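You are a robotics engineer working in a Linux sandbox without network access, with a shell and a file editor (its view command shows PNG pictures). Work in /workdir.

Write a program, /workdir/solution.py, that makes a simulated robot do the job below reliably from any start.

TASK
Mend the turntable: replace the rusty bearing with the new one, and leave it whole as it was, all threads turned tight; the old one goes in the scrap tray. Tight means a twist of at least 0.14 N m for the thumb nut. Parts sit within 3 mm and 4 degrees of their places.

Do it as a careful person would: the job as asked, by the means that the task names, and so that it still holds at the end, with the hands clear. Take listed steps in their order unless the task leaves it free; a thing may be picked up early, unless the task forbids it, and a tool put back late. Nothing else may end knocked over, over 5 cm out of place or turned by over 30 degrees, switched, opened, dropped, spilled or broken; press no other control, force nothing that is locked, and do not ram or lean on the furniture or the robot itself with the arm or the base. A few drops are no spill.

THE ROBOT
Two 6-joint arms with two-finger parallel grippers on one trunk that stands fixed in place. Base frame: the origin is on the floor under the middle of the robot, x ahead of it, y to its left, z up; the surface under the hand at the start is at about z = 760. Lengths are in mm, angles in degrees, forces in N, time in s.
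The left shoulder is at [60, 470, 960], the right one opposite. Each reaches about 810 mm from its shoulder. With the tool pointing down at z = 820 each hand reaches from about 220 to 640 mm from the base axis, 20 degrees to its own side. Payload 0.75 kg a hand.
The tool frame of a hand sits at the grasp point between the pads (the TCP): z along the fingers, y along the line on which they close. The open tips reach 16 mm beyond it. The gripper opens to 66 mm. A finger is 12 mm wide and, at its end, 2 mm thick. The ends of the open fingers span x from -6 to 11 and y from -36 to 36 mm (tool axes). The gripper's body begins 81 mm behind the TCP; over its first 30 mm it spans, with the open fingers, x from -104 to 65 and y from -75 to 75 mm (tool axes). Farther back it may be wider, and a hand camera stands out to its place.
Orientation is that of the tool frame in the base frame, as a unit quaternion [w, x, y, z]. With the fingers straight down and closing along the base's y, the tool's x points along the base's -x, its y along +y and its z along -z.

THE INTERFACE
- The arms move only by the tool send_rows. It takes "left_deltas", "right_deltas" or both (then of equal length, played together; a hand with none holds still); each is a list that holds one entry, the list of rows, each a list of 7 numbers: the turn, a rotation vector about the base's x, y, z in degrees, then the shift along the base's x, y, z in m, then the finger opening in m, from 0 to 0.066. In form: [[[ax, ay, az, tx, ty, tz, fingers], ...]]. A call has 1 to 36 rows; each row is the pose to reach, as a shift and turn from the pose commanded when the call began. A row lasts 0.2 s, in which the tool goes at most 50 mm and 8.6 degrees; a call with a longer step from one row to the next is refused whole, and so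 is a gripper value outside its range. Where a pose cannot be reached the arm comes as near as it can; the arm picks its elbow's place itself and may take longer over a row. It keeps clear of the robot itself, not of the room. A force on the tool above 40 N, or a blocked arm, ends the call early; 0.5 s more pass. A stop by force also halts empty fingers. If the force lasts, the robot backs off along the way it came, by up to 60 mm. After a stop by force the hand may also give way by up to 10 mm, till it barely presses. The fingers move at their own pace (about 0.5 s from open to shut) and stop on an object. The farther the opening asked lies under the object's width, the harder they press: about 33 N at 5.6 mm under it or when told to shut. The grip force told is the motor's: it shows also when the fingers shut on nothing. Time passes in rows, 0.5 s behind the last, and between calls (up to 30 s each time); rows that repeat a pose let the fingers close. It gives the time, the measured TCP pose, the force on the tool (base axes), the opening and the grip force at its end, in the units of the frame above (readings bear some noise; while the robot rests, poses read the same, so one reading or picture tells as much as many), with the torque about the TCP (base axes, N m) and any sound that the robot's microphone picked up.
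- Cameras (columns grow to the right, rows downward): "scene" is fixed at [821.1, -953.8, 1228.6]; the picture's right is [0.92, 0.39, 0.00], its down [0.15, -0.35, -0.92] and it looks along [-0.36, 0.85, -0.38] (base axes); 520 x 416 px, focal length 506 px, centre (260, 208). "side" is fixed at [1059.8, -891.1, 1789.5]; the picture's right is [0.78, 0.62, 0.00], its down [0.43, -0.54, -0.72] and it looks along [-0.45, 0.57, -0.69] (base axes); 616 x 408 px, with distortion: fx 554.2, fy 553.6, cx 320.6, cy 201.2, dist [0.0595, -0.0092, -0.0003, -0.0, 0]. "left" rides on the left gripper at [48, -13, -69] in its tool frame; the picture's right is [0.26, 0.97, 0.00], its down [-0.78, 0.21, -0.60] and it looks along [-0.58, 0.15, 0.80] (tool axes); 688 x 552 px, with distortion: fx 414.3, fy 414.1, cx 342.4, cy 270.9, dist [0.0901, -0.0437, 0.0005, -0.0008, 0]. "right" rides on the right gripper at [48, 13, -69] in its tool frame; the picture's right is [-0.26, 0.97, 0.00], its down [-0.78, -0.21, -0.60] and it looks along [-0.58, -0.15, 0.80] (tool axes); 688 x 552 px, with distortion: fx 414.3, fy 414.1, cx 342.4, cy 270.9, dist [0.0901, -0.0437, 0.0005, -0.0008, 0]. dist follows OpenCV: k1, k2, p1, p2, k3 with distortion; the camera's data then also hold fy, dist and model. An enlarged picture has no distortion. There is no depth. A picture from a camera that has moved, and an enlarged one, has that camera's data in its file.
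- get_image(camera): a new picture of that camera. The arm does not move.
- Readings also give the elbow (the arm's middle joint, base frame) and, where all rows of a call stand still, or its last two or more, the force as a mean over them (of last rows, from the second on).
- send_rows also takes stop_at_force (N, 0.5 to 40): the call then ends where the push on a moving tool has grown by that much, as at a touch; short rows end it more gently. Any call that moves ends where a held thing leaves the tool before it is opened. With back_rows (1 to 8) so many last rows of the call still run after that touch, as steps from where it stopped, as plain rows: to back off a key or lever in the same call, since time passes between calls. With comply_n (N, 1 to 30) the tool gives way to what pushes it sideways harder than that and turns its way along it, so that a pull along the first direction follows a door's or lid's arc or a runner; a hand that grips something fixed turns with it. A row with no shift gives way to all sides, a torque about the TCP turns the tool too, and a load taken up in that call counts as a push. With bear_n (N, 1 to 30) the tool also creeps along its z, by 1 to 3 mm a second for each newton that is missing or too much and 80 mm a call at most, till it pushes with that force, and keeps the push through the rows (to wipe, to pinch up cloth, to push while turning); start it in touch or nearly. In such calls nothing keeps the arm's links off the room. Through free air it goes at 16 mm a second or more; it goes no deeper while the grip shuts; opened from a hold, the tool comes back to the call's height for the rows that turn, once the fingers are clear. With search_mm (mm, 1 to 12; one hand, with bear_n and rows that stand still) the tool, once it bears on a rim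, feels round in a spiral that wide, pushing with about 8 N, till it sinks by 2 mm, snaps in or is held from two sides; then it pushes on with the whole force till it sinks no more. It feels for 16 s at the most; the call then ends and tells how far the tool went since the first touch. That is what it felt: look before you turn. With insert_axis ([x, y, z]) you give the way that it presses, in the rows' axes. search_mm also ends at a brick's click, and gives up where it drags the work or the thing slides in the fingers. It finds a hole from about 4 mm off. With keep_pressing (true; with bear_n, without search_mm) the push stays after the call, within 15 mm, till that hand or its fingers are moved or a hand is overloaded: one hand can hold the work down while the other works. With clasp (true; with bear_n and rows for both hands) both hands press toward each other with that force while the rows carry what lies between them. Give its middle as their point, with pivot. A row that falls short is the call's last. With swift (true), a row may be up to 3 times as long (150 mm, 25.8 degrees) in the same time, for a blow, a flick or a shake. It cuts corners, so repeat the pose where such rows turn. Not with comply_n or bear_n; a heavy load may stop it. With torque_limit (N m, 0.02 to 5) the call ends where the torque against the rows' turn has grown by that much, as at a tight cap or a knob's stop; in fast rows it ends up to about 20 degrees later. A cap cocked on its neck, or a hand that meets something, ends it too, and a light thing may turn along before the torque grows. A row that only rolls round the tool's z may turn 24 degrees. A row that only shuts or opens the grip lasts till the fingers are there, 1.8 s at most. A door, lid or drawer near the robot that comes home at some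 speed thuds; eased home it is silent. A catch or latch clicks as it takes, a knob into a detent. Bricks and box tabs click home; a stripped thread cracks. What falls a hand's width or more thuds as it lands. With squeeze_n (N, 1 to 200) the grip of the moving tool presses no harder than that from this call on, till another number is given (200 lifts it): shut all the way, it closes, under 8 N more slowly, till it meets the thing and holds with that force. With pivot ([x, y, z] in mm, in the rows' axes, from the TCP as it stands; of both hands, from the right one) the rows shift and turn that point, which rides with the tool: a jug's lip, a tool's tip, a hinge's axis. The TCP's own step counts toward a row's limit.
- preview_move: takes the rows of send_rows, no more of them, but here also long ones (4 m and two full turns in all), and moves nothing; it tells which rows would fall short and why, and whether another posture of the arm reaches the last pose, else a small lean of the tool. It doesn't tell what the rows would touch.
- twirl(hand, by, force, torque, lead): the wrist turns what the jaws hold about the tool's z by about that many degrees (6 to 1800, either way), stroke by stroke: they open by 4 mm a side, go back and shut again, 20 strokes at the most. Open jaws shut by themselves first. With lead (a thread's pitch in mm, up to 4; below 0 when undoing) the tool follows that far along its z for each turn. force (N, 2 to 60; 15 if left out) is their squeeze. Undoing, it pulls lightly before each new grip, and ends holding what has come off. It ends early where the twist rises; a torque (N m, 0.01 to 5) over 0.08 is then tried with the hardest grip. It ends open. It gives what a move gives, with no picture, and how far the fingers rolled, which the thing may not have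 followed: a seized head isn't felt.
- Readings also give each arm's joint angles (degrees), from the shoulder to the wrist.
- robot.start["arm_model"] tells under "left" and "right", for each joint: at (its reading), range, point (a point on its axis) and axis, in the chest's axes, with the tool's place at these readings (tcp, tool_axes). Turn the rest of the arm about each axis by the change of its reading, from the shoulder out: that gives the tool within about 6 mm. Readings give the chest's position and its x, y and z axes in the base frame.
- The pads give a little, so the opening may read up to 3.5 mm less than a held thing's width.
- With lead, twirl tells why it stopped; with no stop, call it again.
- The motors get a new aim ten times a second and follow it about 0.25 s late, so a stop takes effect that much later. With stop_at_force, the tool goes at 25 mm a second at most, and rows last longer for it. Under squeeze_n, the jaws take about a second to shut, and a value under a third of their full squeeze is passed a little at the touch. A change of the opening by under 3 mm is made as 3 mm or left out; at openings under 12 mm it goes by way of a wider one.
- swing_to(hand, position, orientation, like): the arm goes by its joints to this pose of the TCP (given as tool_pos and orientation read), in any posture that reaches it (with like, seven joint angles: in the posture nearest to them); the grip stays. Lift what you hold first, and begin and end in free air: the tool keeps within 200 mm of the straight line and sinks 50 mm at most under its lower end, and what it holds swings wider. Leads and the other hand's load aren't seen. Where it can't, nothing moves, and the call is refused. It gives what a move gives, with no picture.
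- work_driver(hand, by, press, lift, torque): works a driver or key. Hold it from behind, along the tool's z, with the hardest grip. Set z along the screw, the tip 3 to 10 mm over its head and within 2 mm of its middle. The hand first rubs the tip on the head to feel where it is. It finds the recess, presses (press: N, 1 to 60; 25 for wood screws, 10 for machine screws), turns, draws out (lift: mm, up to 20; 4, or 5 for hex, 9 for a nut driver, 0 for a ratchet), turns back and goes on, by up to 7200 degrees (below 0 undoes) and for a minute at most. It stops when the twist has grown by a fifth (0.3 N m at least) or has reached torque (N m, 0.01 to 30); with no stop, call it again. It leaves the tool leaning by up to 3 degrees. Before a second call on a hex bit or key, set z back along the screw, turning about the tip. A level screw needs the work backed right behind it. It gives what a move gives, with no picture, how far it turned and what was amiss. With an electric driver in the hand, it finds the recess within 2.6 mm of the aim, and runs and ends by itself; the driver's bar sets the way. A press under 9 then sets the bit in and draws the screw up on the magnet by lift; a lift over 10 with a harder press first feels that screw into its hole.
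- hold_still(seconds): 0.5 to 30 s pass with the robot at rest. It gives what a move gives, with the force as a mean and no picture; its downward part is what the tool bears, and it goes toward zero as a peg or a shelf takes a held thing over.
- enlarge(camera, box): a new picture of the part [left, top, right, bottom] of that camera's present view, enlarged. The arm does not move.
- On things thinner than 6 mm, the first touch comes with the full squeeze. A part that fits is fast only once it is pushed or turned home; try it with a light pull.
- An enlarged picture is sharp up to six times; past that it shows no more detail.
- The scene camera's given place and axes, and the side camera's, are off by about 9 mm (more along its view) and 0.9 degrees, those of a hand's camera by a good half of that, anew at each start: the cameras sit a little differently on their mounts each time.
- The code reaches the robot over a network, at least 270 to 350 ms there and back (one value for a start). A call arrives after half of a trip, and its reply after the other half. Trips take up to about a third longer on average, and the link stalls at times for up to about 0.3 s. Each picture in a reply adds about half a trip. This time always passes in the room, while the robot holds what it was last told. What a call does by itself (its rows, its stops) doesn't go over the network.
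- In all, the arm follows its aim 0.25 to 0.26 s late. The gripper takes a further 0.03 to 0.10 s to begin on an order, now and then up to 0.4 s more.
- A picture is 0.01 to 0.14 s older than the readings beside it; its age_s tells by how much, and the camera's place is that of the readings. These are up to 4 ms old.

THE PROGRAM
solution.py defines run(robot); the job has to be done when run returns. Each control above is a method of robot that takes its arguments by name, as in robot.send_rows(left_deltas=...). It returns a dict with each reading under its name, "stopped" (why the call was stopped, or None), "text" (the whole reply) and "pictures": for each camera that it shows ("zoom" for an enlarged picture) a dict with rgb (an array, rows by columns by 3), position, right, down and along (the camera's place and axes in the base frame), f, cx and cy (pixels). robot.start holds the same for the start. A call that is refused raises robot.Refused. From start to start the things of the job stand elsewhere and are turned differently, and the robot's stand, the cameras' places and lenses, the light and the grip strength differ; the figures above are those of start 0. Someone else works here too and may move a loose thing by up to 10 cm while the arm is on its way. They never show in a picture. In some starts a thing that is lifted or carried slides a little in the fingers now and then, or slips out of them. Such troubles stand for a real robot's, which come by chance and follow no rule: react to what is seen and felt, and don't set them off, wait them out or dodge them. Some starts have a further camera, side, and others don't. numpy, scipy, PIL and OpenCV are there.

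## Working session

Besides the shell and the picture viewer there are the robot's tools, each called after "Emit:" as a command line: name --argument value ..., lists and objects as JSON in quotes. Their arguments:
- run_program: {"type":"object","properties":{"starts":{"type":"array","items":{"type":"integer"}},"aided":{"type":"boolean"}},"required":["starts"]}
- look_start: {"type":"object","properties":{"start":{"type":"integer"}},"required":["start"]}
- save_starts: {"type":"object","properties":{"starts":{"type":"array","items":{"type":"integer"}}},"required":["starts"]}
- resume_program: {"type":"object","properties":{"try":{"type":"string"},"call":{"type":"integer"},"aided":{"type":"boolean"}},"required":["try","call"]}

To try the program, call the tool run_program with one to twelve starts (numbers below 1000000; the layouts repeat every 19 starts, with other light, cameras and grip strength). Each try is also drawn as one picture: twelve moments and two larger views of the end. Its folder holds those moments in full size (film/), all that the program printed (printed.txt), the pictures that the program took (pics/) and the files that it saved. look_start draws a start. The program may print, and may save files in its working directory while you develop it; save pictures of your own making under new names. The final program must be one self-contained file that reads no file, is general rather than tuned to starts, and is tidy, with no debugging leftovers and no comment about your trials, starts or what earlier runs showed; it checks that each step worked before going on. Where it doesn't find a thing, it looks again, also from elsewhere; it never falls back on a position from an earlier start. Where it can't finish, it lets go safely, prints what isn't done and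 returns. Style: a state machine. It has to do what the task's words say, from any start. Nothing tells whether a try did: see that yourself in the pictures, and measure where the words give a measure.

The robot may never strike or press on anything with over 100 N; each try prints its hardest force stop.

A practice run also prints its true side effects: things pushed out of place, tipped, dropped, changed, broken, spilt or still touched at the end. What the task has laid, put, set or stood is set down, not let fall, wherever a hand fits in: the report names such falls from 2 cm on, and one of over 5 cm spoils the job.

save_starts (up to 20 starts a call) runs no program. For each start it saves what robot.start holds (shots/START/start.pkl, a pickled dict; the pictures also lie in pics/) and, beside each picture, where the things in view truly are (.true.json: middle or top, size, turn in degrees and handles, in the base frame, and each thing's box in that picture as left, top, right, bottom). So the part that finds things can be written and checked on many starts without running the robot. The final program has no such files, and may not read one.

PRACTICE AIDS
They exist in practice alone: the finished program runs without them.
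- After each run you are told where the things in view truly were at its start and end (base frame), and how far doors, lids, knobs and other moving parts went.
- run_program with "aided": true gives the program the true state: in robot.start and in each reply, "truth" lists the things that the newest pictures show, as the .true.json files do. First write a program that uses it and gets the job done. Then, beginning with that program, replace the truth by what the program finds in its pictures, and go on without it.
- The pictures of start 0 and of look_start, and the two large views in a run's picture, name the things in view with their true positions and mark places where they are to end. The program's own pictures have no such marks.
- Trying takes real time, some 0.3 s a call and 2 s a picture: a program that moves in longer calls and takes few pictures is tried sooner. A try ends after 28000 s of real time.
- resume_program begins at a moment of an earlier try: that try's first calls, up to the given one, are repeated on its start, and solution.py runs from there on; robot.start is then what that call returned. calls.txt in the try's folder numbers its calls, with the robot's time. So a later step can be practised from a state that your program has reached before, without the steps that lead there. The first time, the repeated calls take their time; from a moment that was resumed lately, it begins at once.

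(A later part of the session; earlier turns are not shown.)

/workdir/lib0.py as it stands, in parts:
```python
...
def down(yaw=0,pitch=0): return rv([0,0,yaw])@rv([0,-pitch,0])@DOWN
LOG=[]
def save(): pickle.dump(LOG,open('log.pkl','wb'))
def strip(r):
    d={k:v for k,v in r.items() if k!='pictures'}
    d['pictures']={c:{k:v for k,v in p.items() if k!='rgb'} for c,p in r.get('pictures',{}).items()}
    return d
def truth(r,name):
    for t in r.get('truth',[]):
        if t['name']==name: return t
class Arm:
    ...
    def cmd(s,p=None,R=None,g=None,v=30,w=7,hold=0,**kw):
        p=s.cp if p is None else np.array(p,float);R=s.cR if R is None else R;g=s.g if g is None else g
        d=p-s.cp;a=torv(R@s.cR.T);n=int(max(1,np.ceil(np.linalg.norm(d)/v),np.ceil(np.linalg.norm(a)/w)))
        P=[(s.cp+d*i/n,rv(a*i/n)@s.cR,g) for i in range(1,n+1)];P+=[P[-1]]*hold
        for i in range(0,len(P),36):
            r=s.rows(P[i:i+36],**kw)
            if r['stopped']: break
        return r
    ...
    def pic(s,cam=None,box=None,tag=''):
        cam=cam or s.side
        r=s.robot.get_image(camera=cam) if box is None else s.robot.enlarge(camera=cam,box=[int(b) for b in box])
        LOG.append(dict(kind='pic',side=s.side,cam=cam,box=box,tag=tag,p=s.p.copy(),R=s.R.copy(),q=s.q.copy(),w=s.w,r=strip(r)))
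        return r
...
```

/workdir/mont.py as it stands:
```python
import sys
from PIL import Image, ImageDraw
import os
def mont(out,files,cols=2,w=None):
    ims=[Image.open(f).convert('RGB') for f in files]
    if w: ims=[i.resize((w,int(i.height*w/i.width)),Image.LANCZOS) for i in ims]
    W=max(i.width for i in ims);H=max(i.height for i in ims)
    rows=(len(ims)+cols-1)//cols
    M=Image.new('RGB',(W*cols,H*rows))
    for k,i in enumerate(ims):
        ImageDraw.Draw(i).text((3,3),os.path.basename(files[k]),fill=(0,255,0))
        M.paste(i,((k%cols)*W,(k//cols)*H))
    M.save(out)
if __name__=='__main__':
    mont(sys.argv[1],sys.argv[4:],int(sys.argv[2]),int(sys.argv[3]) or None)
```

View /workdir/tmp/a.png

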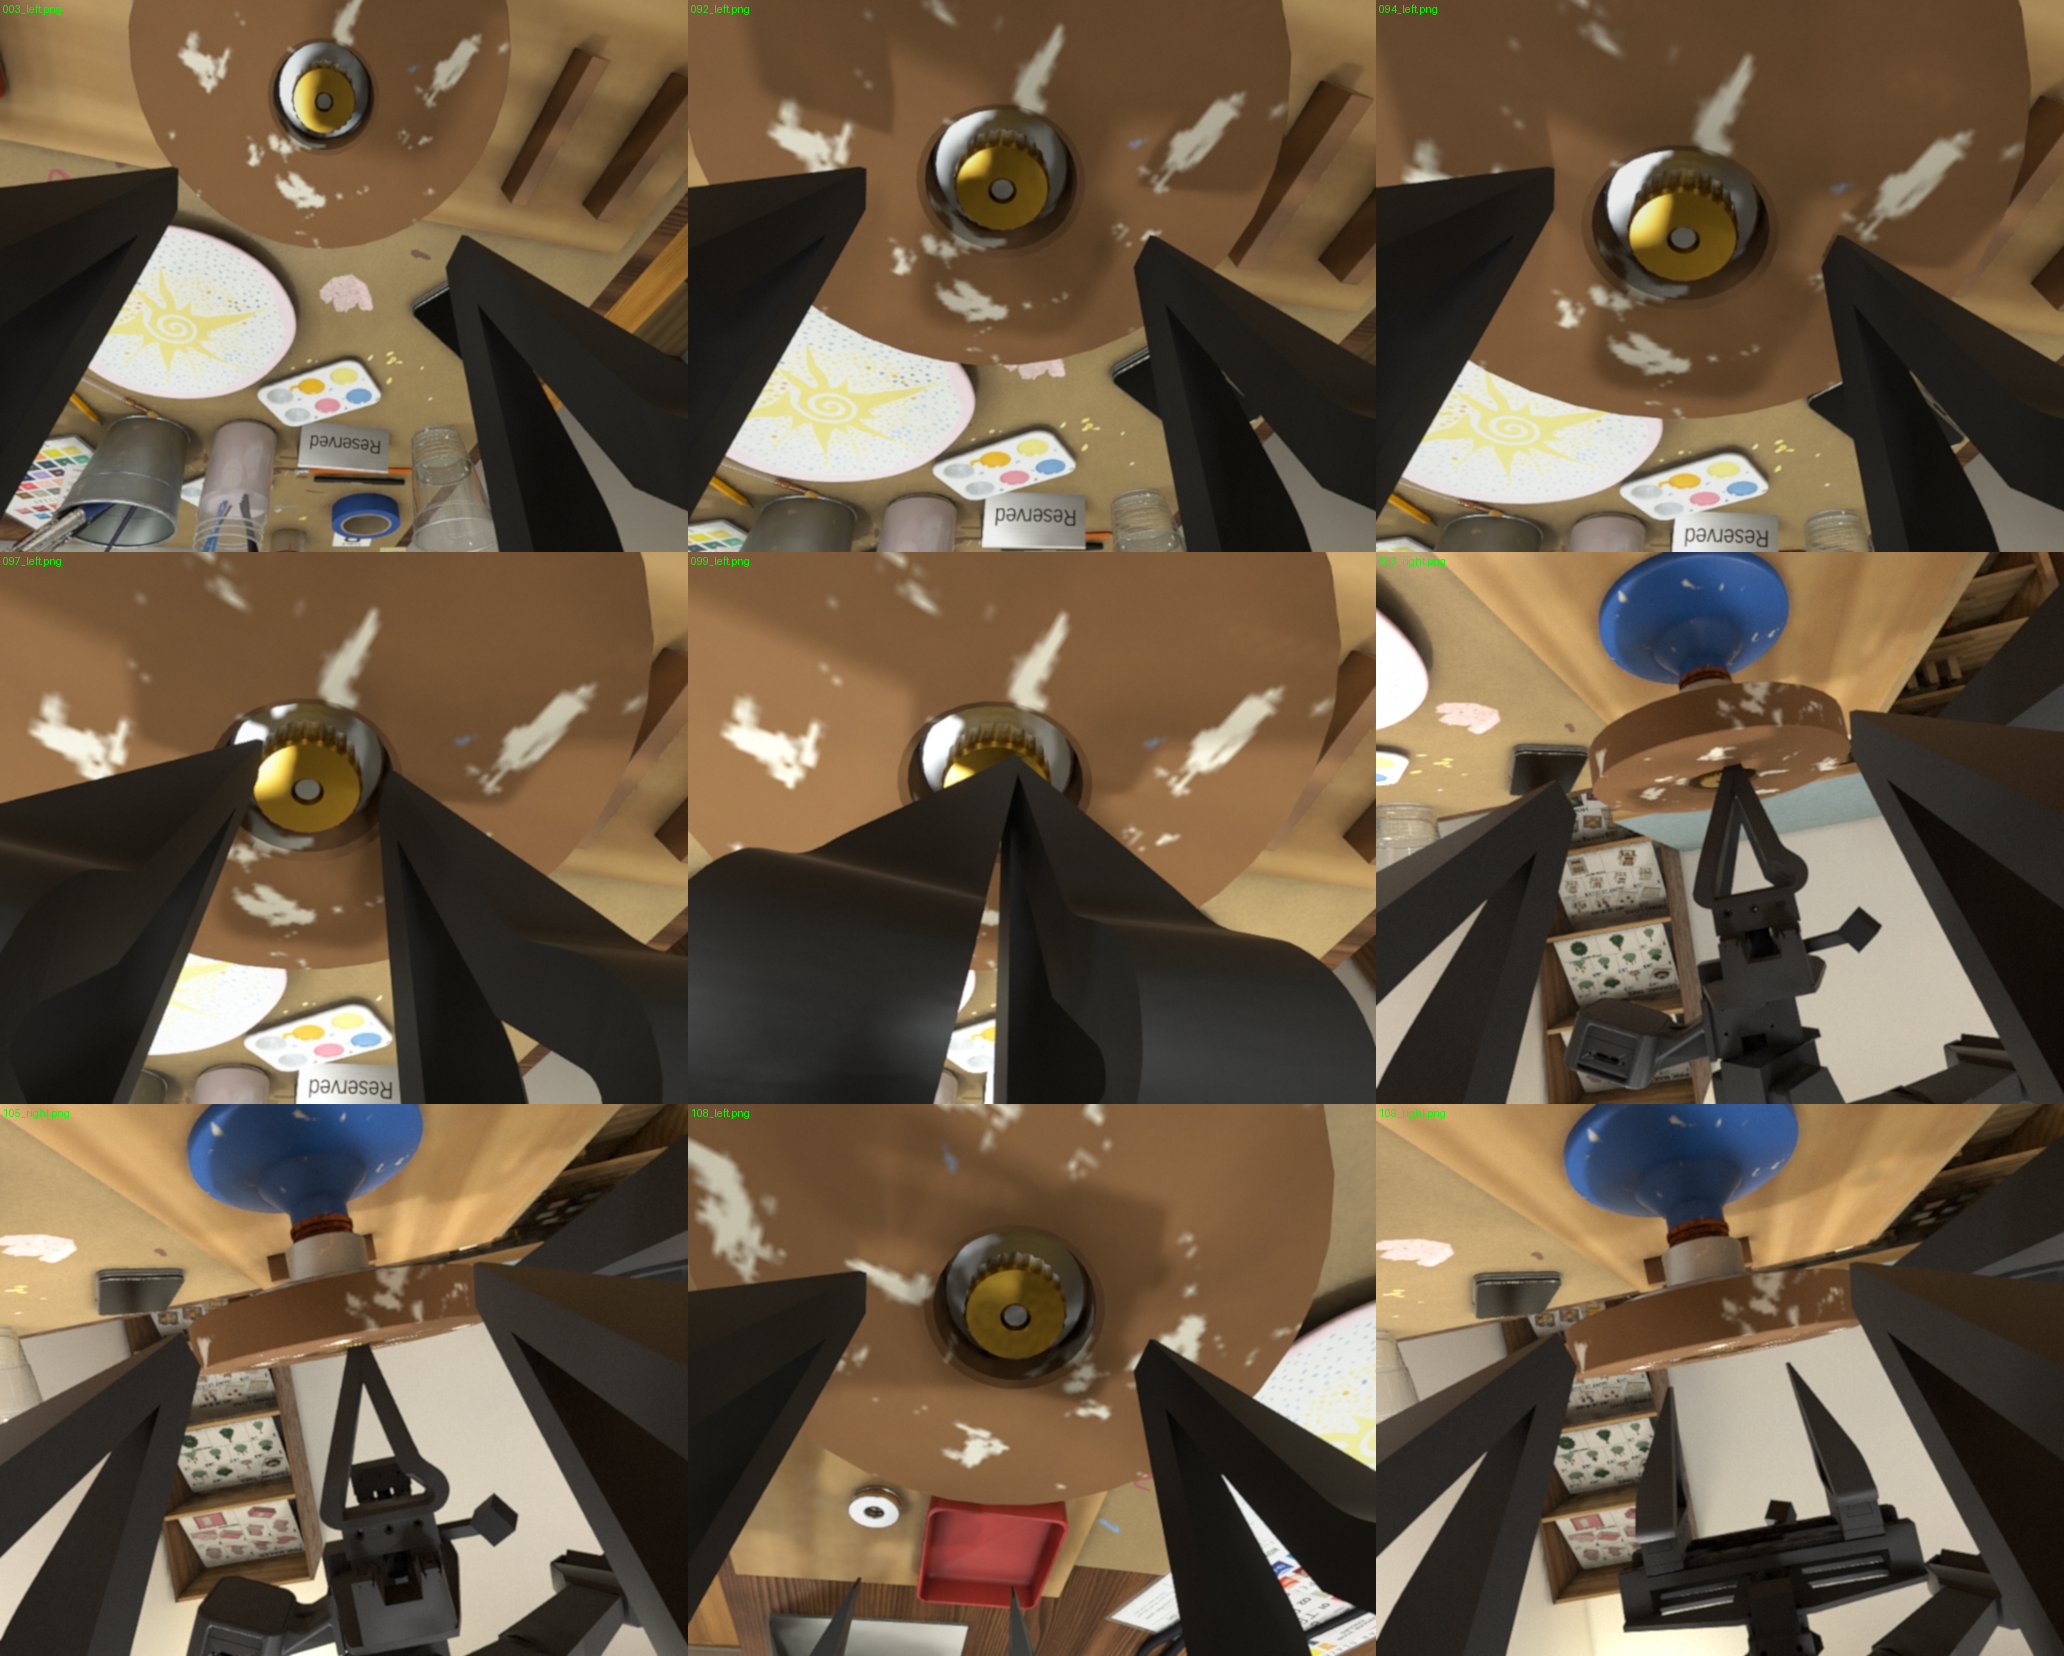

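```bash
cd /workdir; cat > kin.py <<'E'
import numpy as np
from scipy.spatial.transform import Rotation as Rot
def rv(v): return Rot.from_rotvec(np.radians(v)).as_matrix()
def torv(R): return np.degrees(Rot.from_matrix(R).as_rotvec())
def quat(q): return Rot.from_quat([q[1],q[2],q[3],q[0]]).as_matrix()
IDX=[0,1,3,4,5,6]
class Chain:
    def __init__(s,start,side):
        m=start['arm_model'][side];o=np.array([0,0,960.])
        s.at=np.array(m['at'])[IDX];s.pt=np.array(m['point'])[IDX]+o;s.ax=np.array(m['axis'])[IDX];s.ax/=np.linalg.norm(s.ax,axis=1)[:,None]
        s.tcp=np.array(m['tcp'])+o;s.R=Rot.from_matrix(np.array(m['tool_axes']).T).as_matrix()
    def fk(s,q,jac=False):
        R=np.eye(3);t=np.zeros(3);A=[];P=[]
        for a,p,d in zip(s.ax,s.pt,q-s.at):
            A.append(R@a);P.append(R@p+t)
            Q=rv(a*d);t=R@(p-Q@p)+t;R=R@Q
        p=R@s.tcp+t
        if jac:
            A=np.array(A);J=np.vstack([np.cross(A,p-np.array(P)).T*np.pi/180,A.T]);return p,R@s.R,J
        return p,R@s.R
    def ik(s,p,R,q):
        q=np.array(q,float)
        for i in range(20):
            a,B,J=s.fk(q,True);e=np.r_[p-a,torv(R@B.T)]
            q+=np.linalg.solve(J,e)
            if np.abs(e).max()<1e-4:break
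        return q
E
python3 - <<'E'
from kin import *
import pickle
np.set_printoptions(suppress=True,precision=2,linewidth=200)
L=pickle.load(open('runs/003_start8/log.pkl','rb'))
st=L[0]['r'];C=Chain(st,'left')
prev=None;out=[]
for e in L:
    if e['kind']=='rows' and e['side']=='left':
        r=e['r'];q=np.array(r['left_joint angles'])[IDX];p=np.array(r['left_tool_pos']);R=quat(r['left_orientation'])
        a,B=C.fk(q);qm=C.ik(p,R,q);qc=C.ik(e['cp'],e['cR'],q)
        J=C.fk(qm,True)[2].copy();J[:3]*=180/np.pi/1000
        tau=J.T@np.r_[r['left_contact_force'],r['left_moment']]
        out.append(np.r_[r['t'],qc,qm-qc,tau,a-p,qm-q])
o=np.array(out);print(np.abs(o[:,19:]).max(0), o[:,19:].mean(0))
np.save('tmp/o.npy',o)
for i in range(0,50): print(o[i,0],'dq',(o[i,1:7]-o[max(i-1,0),1:7])[[0,1,2,4]],'err',o[i,7:13][[0,1,2,4]],'tau',o[i,13:19][[0,1,2,4]])
E
```

```text
[0.56 0.61 0.73 0.07 0.25 0.45 0.11 0.32 0.1 ] [-0.01  0.01 -0.01 -0.   -0.01  0.01  0.01 -0.01 -0.01]
3.9 dq [0. 0. 0. 0.] err [ 0.03 -1.07  2.04 -0.73] tau [0.61 3.77 6.28 5.22]
5.5 dq [-0.11  0.52 -0.97  0.45] err [ 0.08 -1.09  2.13 -0.96] tau [-0.    3.56  6.39  5.55]
6.6 dq [-0.11  0.55 -1.02  0.48] err [ 0.01 -0.9   1.9  -0.84] tau [-0.48  3.79  6.39  5.51]
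8.0 dq [-0.11  0.57 -1.08  0.51] err [ 0.08 -0.73  1.43 -0.54] tau [0.69 3.95 6.31 5.45]
9.1 dq [-0.11  0.61 -1.15  0.54] err [ 0.15 -0.68  1.23 -0.47] tau [-0.11  3.79  6.08  5.42]
10.3 dq [-0.11  0.65 -1.23  0.58] err [ 0.08 -0.9   1.8  -0.74] tau [0.28 4.02 6.22 5.51]
11.3 dq [-0.11  0.7  -1.34  0.64] err [ 0.05 -0.53  0.98 -0.29] tau [0.35 3.76 5.69 5.2 ]
12.7 dq [ 0.11 -0.7   1.34 -0.64] err [-0.06  0.07  1.17 -0.68] tau [-0.43 -2.91 -3.89 -3.16]
13.7 dq [ 0.11 -0.65  1.23 -0.58] err [-0.14  0.67  1.99 -1.2 ] tau [ 0.28 -2.45 -5.32 -5.26]
14.9 dq [ 0.11 -0.61  1.15 -0.54] err [-0.2   1.23  1.   -0.77] tau [-0.62 -3.28 -5.7  -5.19]
16.1 dq [ 0.11 -0.57  1.08 -0.51] err [-0.18  1.53  1.24 -0.99] tau [ 0.   -2.45 -6.41 -6.55]
17.2 dq [ 0.11 -0.55  1.02 -0.48] err [-0.18  1.77  1.01 -0.84] tau [-0.52 -2.33 -6.37 -6.49]
18.3 dq [ 0.11 -0.52  0.97 -0.45] err [-0.16  2.09  0.28 -0.43] tau [-0.52 -2.66 -6.47 -6.36]
19.4 dq [ 0.11 -0.5   0.93 -0.43] err [-0.21  1.98  0.33 -0.45] tau [-0.21 -3.28 -6.95 -6.45]
20.5 dq [ 0.12 -0.48  0.89 -0.41] err [-0.23  2.02  0.17 -0.33] tau [ 0.14 -2.78 -6.7  -6.39]
21.6 dq [ 0.12 -0.46  0.86 -0.39] err [-0.24  2.    0.25 -0.39] tau [-0.13 -2.76 -6.67 -6.26]
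22.6 dq [ 0.12 -0.45  0.82 -0.38] err [-0.18  2.11 -0.13 -0.11] tau [-0.6  -2.32 -6.46 -6.26]
23.8 dq [ 0.12 -0.43  0.8  -0.36] err [-0.2   2.3  -0.61  0.18] tau [-0.85 -2.61 -6.66 -6.25]
24.9 dq [ 0.12 -0.42  0.77 -0.35] err [-0.14  1.75  0.56 -0.45] tau [-0.02 -2.8  -6.78 -6.11]
26.0 dq [-0.12  0.42 -0.77  0.35] err [-0.02  1.28  1.38 -0.8 ] tau [-0.07  3.74  3.02  1.02]
27.2 dq [-0.12  0.43 -0.8   0.36] err [ 0.09  0.9   1.01 -0.53] tau [0.04 3.79 3.73 1.88]
28.3 dq [-0.12  0.45 -0.82  0.38] err [ 0.2   0.51  1.66 -0.78] tau [0.81 3.37 3.6  2.06]
29.4 dq [-0.12  0.46 -0.86  0.39] err [ 0.1  -0.07  1.75 -1.03] tau [0.31 3.78 5.15 3.65]
30.5 dq [-0.12  0.48 -0.89  0.41] err [ 0.12 -0.73  1.55 -0.82] tau [-0.01  3.54  6.15  5.14]
31.6 dq [-0.11  0.5  -0.93  0.43] err [ 0.23 -1.11  2.2  -1.09] tau [-0.09  3.91  6.14  4.9 ]
32.7 dq [-0.11 -0.53  0.98 -0.45] err [ 0.21 -0.38  0.86 -0.48] tau [0.08 1.91 4.   3.71]
33.8 dq [-0.11 -0.51  0.94 -0.43] err [ 0.2  -0.17  0.54 -0.52] tau [ 0.15 -3.06 -3.11 -1.67]
34.9 dq [-0.11 -0.49  0.9  -0.41] err [ 0.15  0.37  0.74 -0.62] tau [-0.05 -2.9  -4.6  -3.59]
36.0 dq [-0.11 -0.47  0.87 -0.4 ] err [ 0.22  0.99  0.89 -0.66] tau [ 0.05 -2.99 -5.93 -5.04]
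37.1 dq [-0.11 -0.46  0.84 -0.38] err [ 0.21  1.48  0.2  -0.3 ] tau [ 0.41 -2.84 -5.68 -4.83]
38.3 dq [-0.11 -0.44  0.81 -0.37] err [ 0.26  1.84  0.54 -0.51] tau [ 0.27 -2.04 -6.33 -6.04]
39.4 dq [ 0.11  0.44 -0.81  0.37] err [ 0.13  1.38  1.32 -0.83] tau [ 0.3   2.46  0.24 -1.44]
40.4 dq [ 0.11  0.46 -0.84  0.38] err [ 0.03  0.86  1.46 -0.78] tau [-0.86  3.78  3.87  2.02]
41.5 dq [ 0.11  0.47 -0.87  0.4 ] err [-0.07  0.34  2.02 -1.14] tau [-0.24  4.01  4.67  2.85]
42.6 dq [ 0.11  0.49 -0.9   0.41] err [-0.02 -0.16  1.35 -0.78] tau [0.24 3.73 5.66 4.34]
43.7 dq [ 0.11  0.51 -0.94  0.43] err [-0.12 -0.61  1.4  -0.71] tau [-0.34  3.9   6.34  5.13]
44.9 dq [ 0.11  0.53 -0.98  0.45] err [-0.1  -0.7   1.29 -0.76] tau [-0.65  3.91  6.51  5.45]
46.0 dq [ 0.11  0.55 -1.03  0.48] err [-0.18 -0.49  0.92 -0.59] tau [-0.13  3.76  6.35  5.5 ]
47.1 dq [ 0.11  0.58 -1.09  0.51] err [-0.17 -0.75  1.42 -0.83] tau [-0.43  3.93  6.41  5.51]
48.2 dq [ 0.11  0.61 -1.15  0.54] err [-0.14 -0.4   0.77 -0.53] tau [-0.53  4.17  6.48  5.62]
49.2 dq [ 0.11  0.65 -1.23  0.58] err [-0.12 -0.84  1.72 -1.04] tau [-0.12  3.7   6.14  5.53]
50.5 dq [ 0.11  0.7  -1.33  0.63] err [-0.14 -1.14  2.35 -1.36] tau [0.1  3.89 6.11 5.45]
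51.5 dq [ 0.11  0.76 -1.46  0.69] err [-0.18 -1.51  2.93 -1.66] tau [-0.13  3.51  5.84  5.45]
52.7 dq [-0.11 -0.76  1.46 -0.69] err [-0.04 -0.14  1.3  -0.92] tau [-0.46 -3.02 -3.61 -2.71]
53.8 dq [-0.11 -0.7   1.33 -0.63] err [ 0.05  0.42  1.49 -1.18] tau [ 0.32 -2.8  -4.48 -3.95]
55.0 dq [-0.11 -0.65  1.23 -0.58] err [ 0.14  1.38  0.93 -0.61] tau [ 0.14 -2.39 -5.66 -5.78]
56.0 dq [-0.11 -0.61  1.15 -0.54] err [ 0.2   1.61  1.11 -0.93] tau [ 0.31 -2.5  -6.35 -6.47]
57.1 dq [-0.11 -0.58  1.09 -0.51] err [ 0.24  1.73  0.94 -0.72] tau [-0.1  -2.74 -6.59 -6.5 ]
58.2 dq [-0.11 -0.55  1.03 -0.48] err [ 0.27  1.7   0.96 -0.71] tau [ 0.03 -2.89 -6.56 -6.26]
59.3 dq [ 0.    0.17 -0.61  0.44] err [ 0.18  1.31  1.82 -1.27] tau [ 0.44 -1.54 -5.22 -5.56]
```

```bash
cd /workdir; python3 - <<'E'
from kin import *
import pickle
np.set_printoptions(suppress=True,precision=2,linewidth=200)
L=pickle.load(open('runs/003_start8/log.pkl','rb'))
st=L[0]['r'];C=Chain(st,'left');print(st['left_tool_pos'],st['left_orientation'],C.tcp,torv(C.R@np.diag([-1.,1,-1])))
out=[]
p0=np.array(st['left_tool_pos']);R0=quat(st['left_orientation'])
for e in L:
    if e['kind']=='rows' and e['side']=='left':
        r=e['r'];q=np.array(r['left_joint angles'])[IDX]
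        qc=C.ik(e['cp'],e['cR'],q)
        out.append(np.r_[r['t'],qc,q,r['left_contact_force']])
o=np.array(out)
from PIL import Image,ImageDraw
im=Image.new('RGB',(1500,1000),'white');d=ImageDraw.Draw(im)
for k,j in enumerate([0,1,2,4]):
    c=o[:73,1+j];m=o[:73,7+j];lo=min(c.min(),m.min());hi=max(c.max(),m.max())
    Y=lambda v:k*250+240-(v-lo)/(hi-lo)*230
    d.text((5,k*250),f'J{j+1} {lo:.1f}..{hi:.1f}',fill='black')
    d.line([(20+i*20,Y(v)) for i,v in enumerate(c)],fill='blue');d.line([(20+i*20,Y(v)) for i,v in enumerate(m)],fill='red')
im.save('tmp/a.png')
for i in list(range(0,26))+list(range(73,len(o))): print(o[i,0],'qc',o[i,1:7],'err',o[i,7:13]-o[i,1:7])
E
```

```text
[312.0, 167.7, 1051.9] [-0.004, 0.001, 1.0, 0.005] [ 312.2  167.8 1052. ] [ 0.6   0.45 -0.05]
3.9 qc [ 46.71  44.49  32.9    0.04 102.64  46.67] err [ 0.09 -1.19  2.2   0.06 -0.84 -0.07]
5.5 qc [ 46.59  45.01  31.93   0.04 103.09  46.56] err [ 0.11 -1.01  1.97  0.06 -0.89  0.04]
6.6 qc [ 46.48  45.56  30.91   0.04 103.57  46.44] err [ 0.02 -0.96  1.99  0.06 -0.97 -0.04]
8.0 qc [ 46.37  46.13  29.83   0.04 104.08  46.33] err [ 0.13 -0.83  1.57  0.06 -0.68  0.07]
9.1 qc [ 46.25  46.74  28.68   0.04 104.62  46.22] err [ 0.15 -0.64  1.12  0.06 -0.42  0.08]
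10.3 qc [ 46.14  47.39  27.45   0.04 105.2   46.1 ] err [ 0.06 -0.99  1.85  0.06 -0.8  -0.  ]
11.3 qc [ 46.03  48.09  26.11   0.04 105.83  45.99] err [ 0.07 -0.69  1.29  0.06 -0.43  0.01]
12.7 qc [ 46.14  47.39  27.45   0.04 105.2   46.1 ] err [-0.04  0.11  1.15  0.06 -0.7  -0.1 ]
13.7 qc [ 46.25  46.74  28.68   0.04 104.62  46.22] err [-0.15  0.76  1.92  0.06 -1.22 -0.22]
14.9 qc [ 46.37  46.13  29.83   0.04 104.08  46.33] err [-0.27  1.27  0.87  0.06 -0.68 -0.33]
16.1 qc [ 46.48  45.56  30.91   0.04 103.57  46.44] err [-0.18  1.74  0.79  0.06 -0.67 -0.44]
17.2 qc [ 46.59  45.01  31.93   0.04 103.09  46.56] err [-0.19  1.79  0.97  0.06 -0.79 -0.36]
18.3 qc [ 46.71  44.49  32.9    0.04 102.64  46.67] err [-0.11  2.01  0.4   0.06 -0.44 -0.27]
19.4 qc [ 46.82  43.99  33.83   0.04 102.21  46.78] err [-0.22  2.01  0.17  0.06 -0.31 -0.38]
20.5 qc [ 46.94  43.51  34.72   0.04 101.8   46.9 ] err [-0.24  2.09  0.08  0.06 -0.2  -0.4 ]
21.6 qc [ 47.05  43.05  35.57   0.04 101.41  47.01] err [-0.25  2.05  0.23 -0.04 -0.31 -0.41]
22.6 qc [ 47.17  42.6   36.4    0.04 101.03  47.13] err [-0.17  2.1  -0.2  -0.04 -0.03 -0.33]
23.8 qc [ 47.29  42.16  37.2    0.04 100.67  47.25] err [-0.19  2.24 -0.5  -0.04  0.13 -0.35]
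24.9 qc [ 47.4   41.74  37.97   0.04 100.32  47.36] err [-0.2   1.76  0.53 -0.04 -0.42 -0.36]
26.0 qc [ 47.29  42.16  37.2    0.04 100.67  47.25] err [ 0.01  1.34  1.3  -0.04 -0.77 -0.25]
27.2 qc [ 47.17  42.6   36.4    0.04 101.03  47.13] err [ 0.13  0.8   1.2  -0.04 -0.63 -0.13]
28.3 qc [ 47.05  43.05  35.57   0.04 101.41  47.01] err [ 0.15  0.35  1.93 -0.04 -1.01 -0.01]
29.4 qc [ 46.94  43.51  34.72   0.04 101.8   46.9 ] err [ 0.06 -0.11  1.88 -0.04 -1.1   0.  ]
30.5 qc [ 46.82  43.99  33.83   0.04 102.21  46.78] err [ 0.08 -0.59  1.37 -0.04 -0.71  0.02]
31.6 qc [ 46.71  44.49  32.9    0.04 102.64  46.67] err [ 0.19 -1.09  2.2  -0.04 -1.04  0.13]
32.7 qc [ 46.6   43.96  33.88   0.04 102.19  46.56] err [ 0.2  -0.56  1.12 -0.04 -0.59  0.14]
86.2 qc [46.71 42.16 48.72  0.04 89.15 46.66] err [ 0.09  1.44  1.08 -0.14 -0.65  0.04]
87.8 qc [46.71 42.7  53.48  0.04 83.85 46.66] err [ 0.09 -0.1   2.52 -0.04 -1.25  0.04]
90.1 qc [46.71 42.7  53.48  0.04 83.85 46.66] err [ 0.09 -0.3   2.72 -0.04 -1.45  0.04]
92.5 qc [46.71 42.7  53.48  0.04 83.85 46.66] err [ 0.09 -0.3   2.72  0.06 -1.45  0.04]
94.9 qc [46.71 42.7  53.48  0.04 83.85 46.66] err [ 0.09 -0.3   2.82  0.06 -1.45  0.04]
104.8 qc [ 46.71  42.7   53.48  -0.02  83.85 -43.33] err [-0.21  0.2  -0.18  0.82  1.05  0.13]
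```

View /workdir/tmp/a.png

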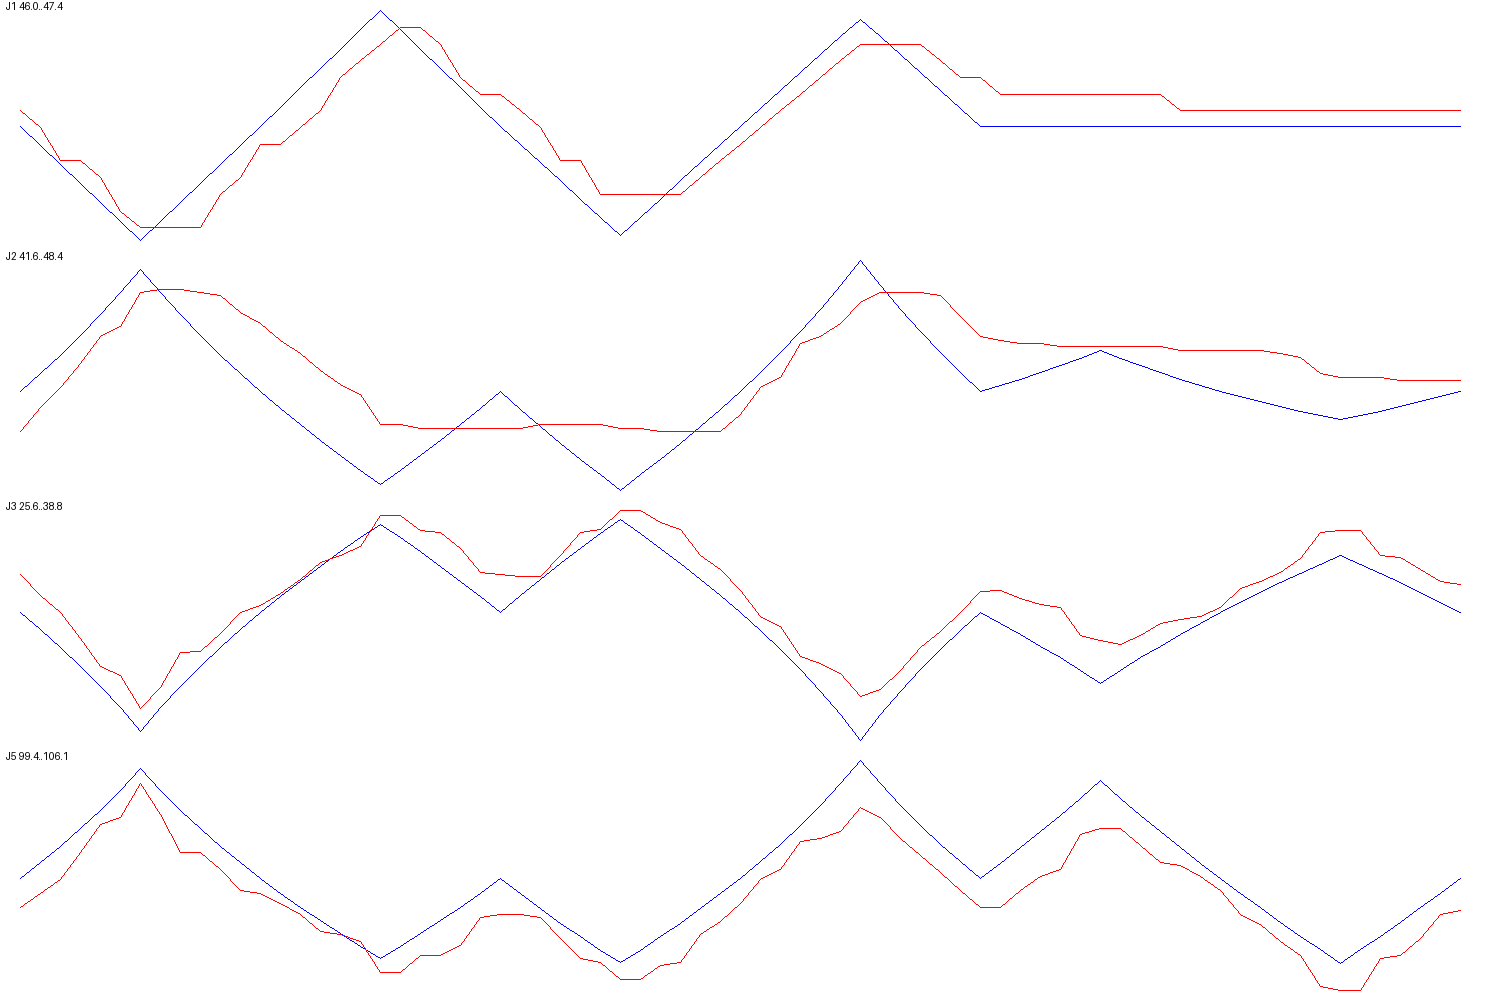

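```bash
cd /workdir; cat > e2.py <<'E'
def run(robot):
    L=Arm(robot,'left');Rr=Arm(robot,'right');C=Chain(robot.start,'left')
    LOG.append(dict(kind='start',r=strip(robot.start)))
    c=np.array(truth(robot.start,'turntable foot')['centre']);c[2]=878
    Rr.cmd([250,-220,1080])
    L.cmd([c[0]-20,c[1]+60,990],down(0))
    L.cmd([c[0]-20,c[1]+60,950],down(0));L.pic()
    q0=C.ik(L.cp,L.cR,L.q[IDX]);print(q0)
    for j,st in enumerate([0.25,0.8,0.5,0.6,0.5,0.6]):
        q=q0.copy()
        for sg in [1]*4+[-1]*8+[1]*8+[-1]*4:
            q[j]+=sg*st
            L.cmd(*C.fk(q));LOG[-1]['qc']=q.copy();L.pic(tag='j%d'%j)
    for yaw in (0,-40,40,80,120):
        for dx,dy,z in ((0,0,960),(-60,150,900),(0,170,860),(-60,220,960),(-90,20,940)):
            L.cmd([L.cp[0],L.cp[1],max(L.cp[2],960)]);L.cmd([c[0]+dx,c[1]+dy,960],down(yaw));L.cmd([c[0]+dx,c[1]+dy,z]);L.pic(tag='grid')
    save()
E
cat lib0.py kin.py e2.py > solution.py
```

```text
(no output)
```

Emit:
run_program --starts '[9]' --aided true

```text
start 9: the program ran to its end; ended at 350 s after 392 calls; force stops 0; side effects: none; picture: runs/004_start9/film.png
truly, at the start (base frame, mm): turntable foot middle [367.0, 71.0, 824.0], turned -93.0 degrees; new bearing middle [352.0, -70.0, 776.0], turned -5.0 degrees; turntable plate middle [367.0, 71.0, 843.0], turned -93.0 degrees; wooden bat middle [367.0, 71.0, 867.0], turned -93.0 degrees; thumb nut middle [367.0, 71.0, 872.0], turned -93.0 degrees; whirler scrap top [465.0, -159.0, 774.0], turned -91.0 degrees; scrap tray middle [465.0, -159.0, 783.0], turned -91.0 degrees; repair board middle [409.0, 67.0, 778.0], turned -91.0 degrees; painted plate middle [699.0, -18.0, 771.0], turned -90.0 degrees
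truly, at the end (base frame, mm): turntable foot middle [367.0, 71.0, 824.0], turned -93.0 degrees; new bearing middle [352.0, -70.0, 776.0], turned -5.0 degrees; wooden bat middle [367.0, 71.0, 867.0], turned -93.0 degrees; thumb nut middle [367.0, 71.0, 872.0], turned -93.0 degrees; whirler scrap top [465.0, -159.0, 774.0], turned -91.0 degrees; repair board middle [409.0, 67.0, 778.0], turned -91.0 degrees; scrap tray middle [465.0, -159.0, 783.0], turned -91.0 degrees; turntable leaflet middle [386.0, -528.0, 893.0], turned -95.0 degrees; phone middle [659.0, 283.0, 765.0], turned -126.0 degrees
[49.73 18.93 85.49  0.04 75.6  49.68]
```

```bash
cd /workdir; python3 - <<'E'
from kin import *
import pickle,glob
from mont import mont
np.set_printoptions(suppress=True,precision=2,linewidth=200)
L=pickle.load(open('runs/004_start9/log.pkl','rb'))
o=np.array([np.r_[e['qc'],np.array(e['r']['left_joint angles'])[IDX]] for e in L if 'qc' in e])
from PIL import Image,ImageDraw
im=Image.new('RGB',(1500,900),'white');d=ImageDraw.Draw(im)
for j in range(6):
    c=o[:,j];m=o[:,6+j];lo=min(c.min(),m.min());hi=max(c.max(),m.max())
    Y=lambda v:j*150+145-(v-lo)/(hi-lo)*135
    d.text((5,j*150),f'J{j+1} {lo:.1f}..{hi:.1f}',fill='black')
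    d.line([(20+i*10,Y(v)) for i,v in enumerate(c)],fill='blue');d.line([(20+i*10,Y(v)) for i,v in enumerate(m)],fill='red')
    print(j+1,(m-c)[j*24:j*24+24])
im.save('tmp/a.png')
f=sorted(glob.glob('runs/004_start9/pics/*left.png'));print(len(f))
mont('tmp/b.png',f[-25:],5,360)
E
```

```text
1 [-0.18 -0.13 -0.18 -0.23  0.02  0.07  0.12  0.17  0.12  0.07  0.02  0.07 -0.18 -0.33 -0.28 -0.23 -0.18 -0.23 -0.18 -0.23  0.02  0.17  0.12  0.17]
2 [-1.03 -1.33 -1.13 -1.23 -0.33  0.47  1.07  0.97  1.07  1.17  1.07  1.27  0.37 -0.43 -1.23 -1.03 -1.03 -1.23 -1.13 -1.13 -0.33  0.47  1.17  1.07]
3 [0.31 0.61 0.31 0.41 1.01 1.41 1.11 1.21 1.21 1.31 1.31 1.21 0.61 0.21 0.01 0.31 0.11 0.21 0.41 0.31 0.91 1.41 0.81 0.91]
4 [-0.24 -0.04  0.06 -0.34  0.26  0.26  0.16  0.26  0.26  0.26  0.36  0.36  0.06  0.16 -0.14 -0.04  0.06 -0.34 -0.04 -0.24  0.46  0.46  0.46  0.36]
5 [-0.7 -0.5 -0.7 -0.5 -0.   0.2 -0.2  0.2  0.2  0.1  0.2  0.2 -0.3 -0.6 -0.4 -0.6 -0.4 -0.8 -0.7 -0.4  0.1 -0.   0.1  0.1]
6 [-0.48 -0.28 -0.48 -0.18  0.22  0.32  0.22  0.22  0.32 -0.08  0.32  0.32 -0.38 -0.38 -0.48 -0.08 -0.48 -0.48 -0.08 -0.28  0.22  0.12  0.22  0.02]
171
```

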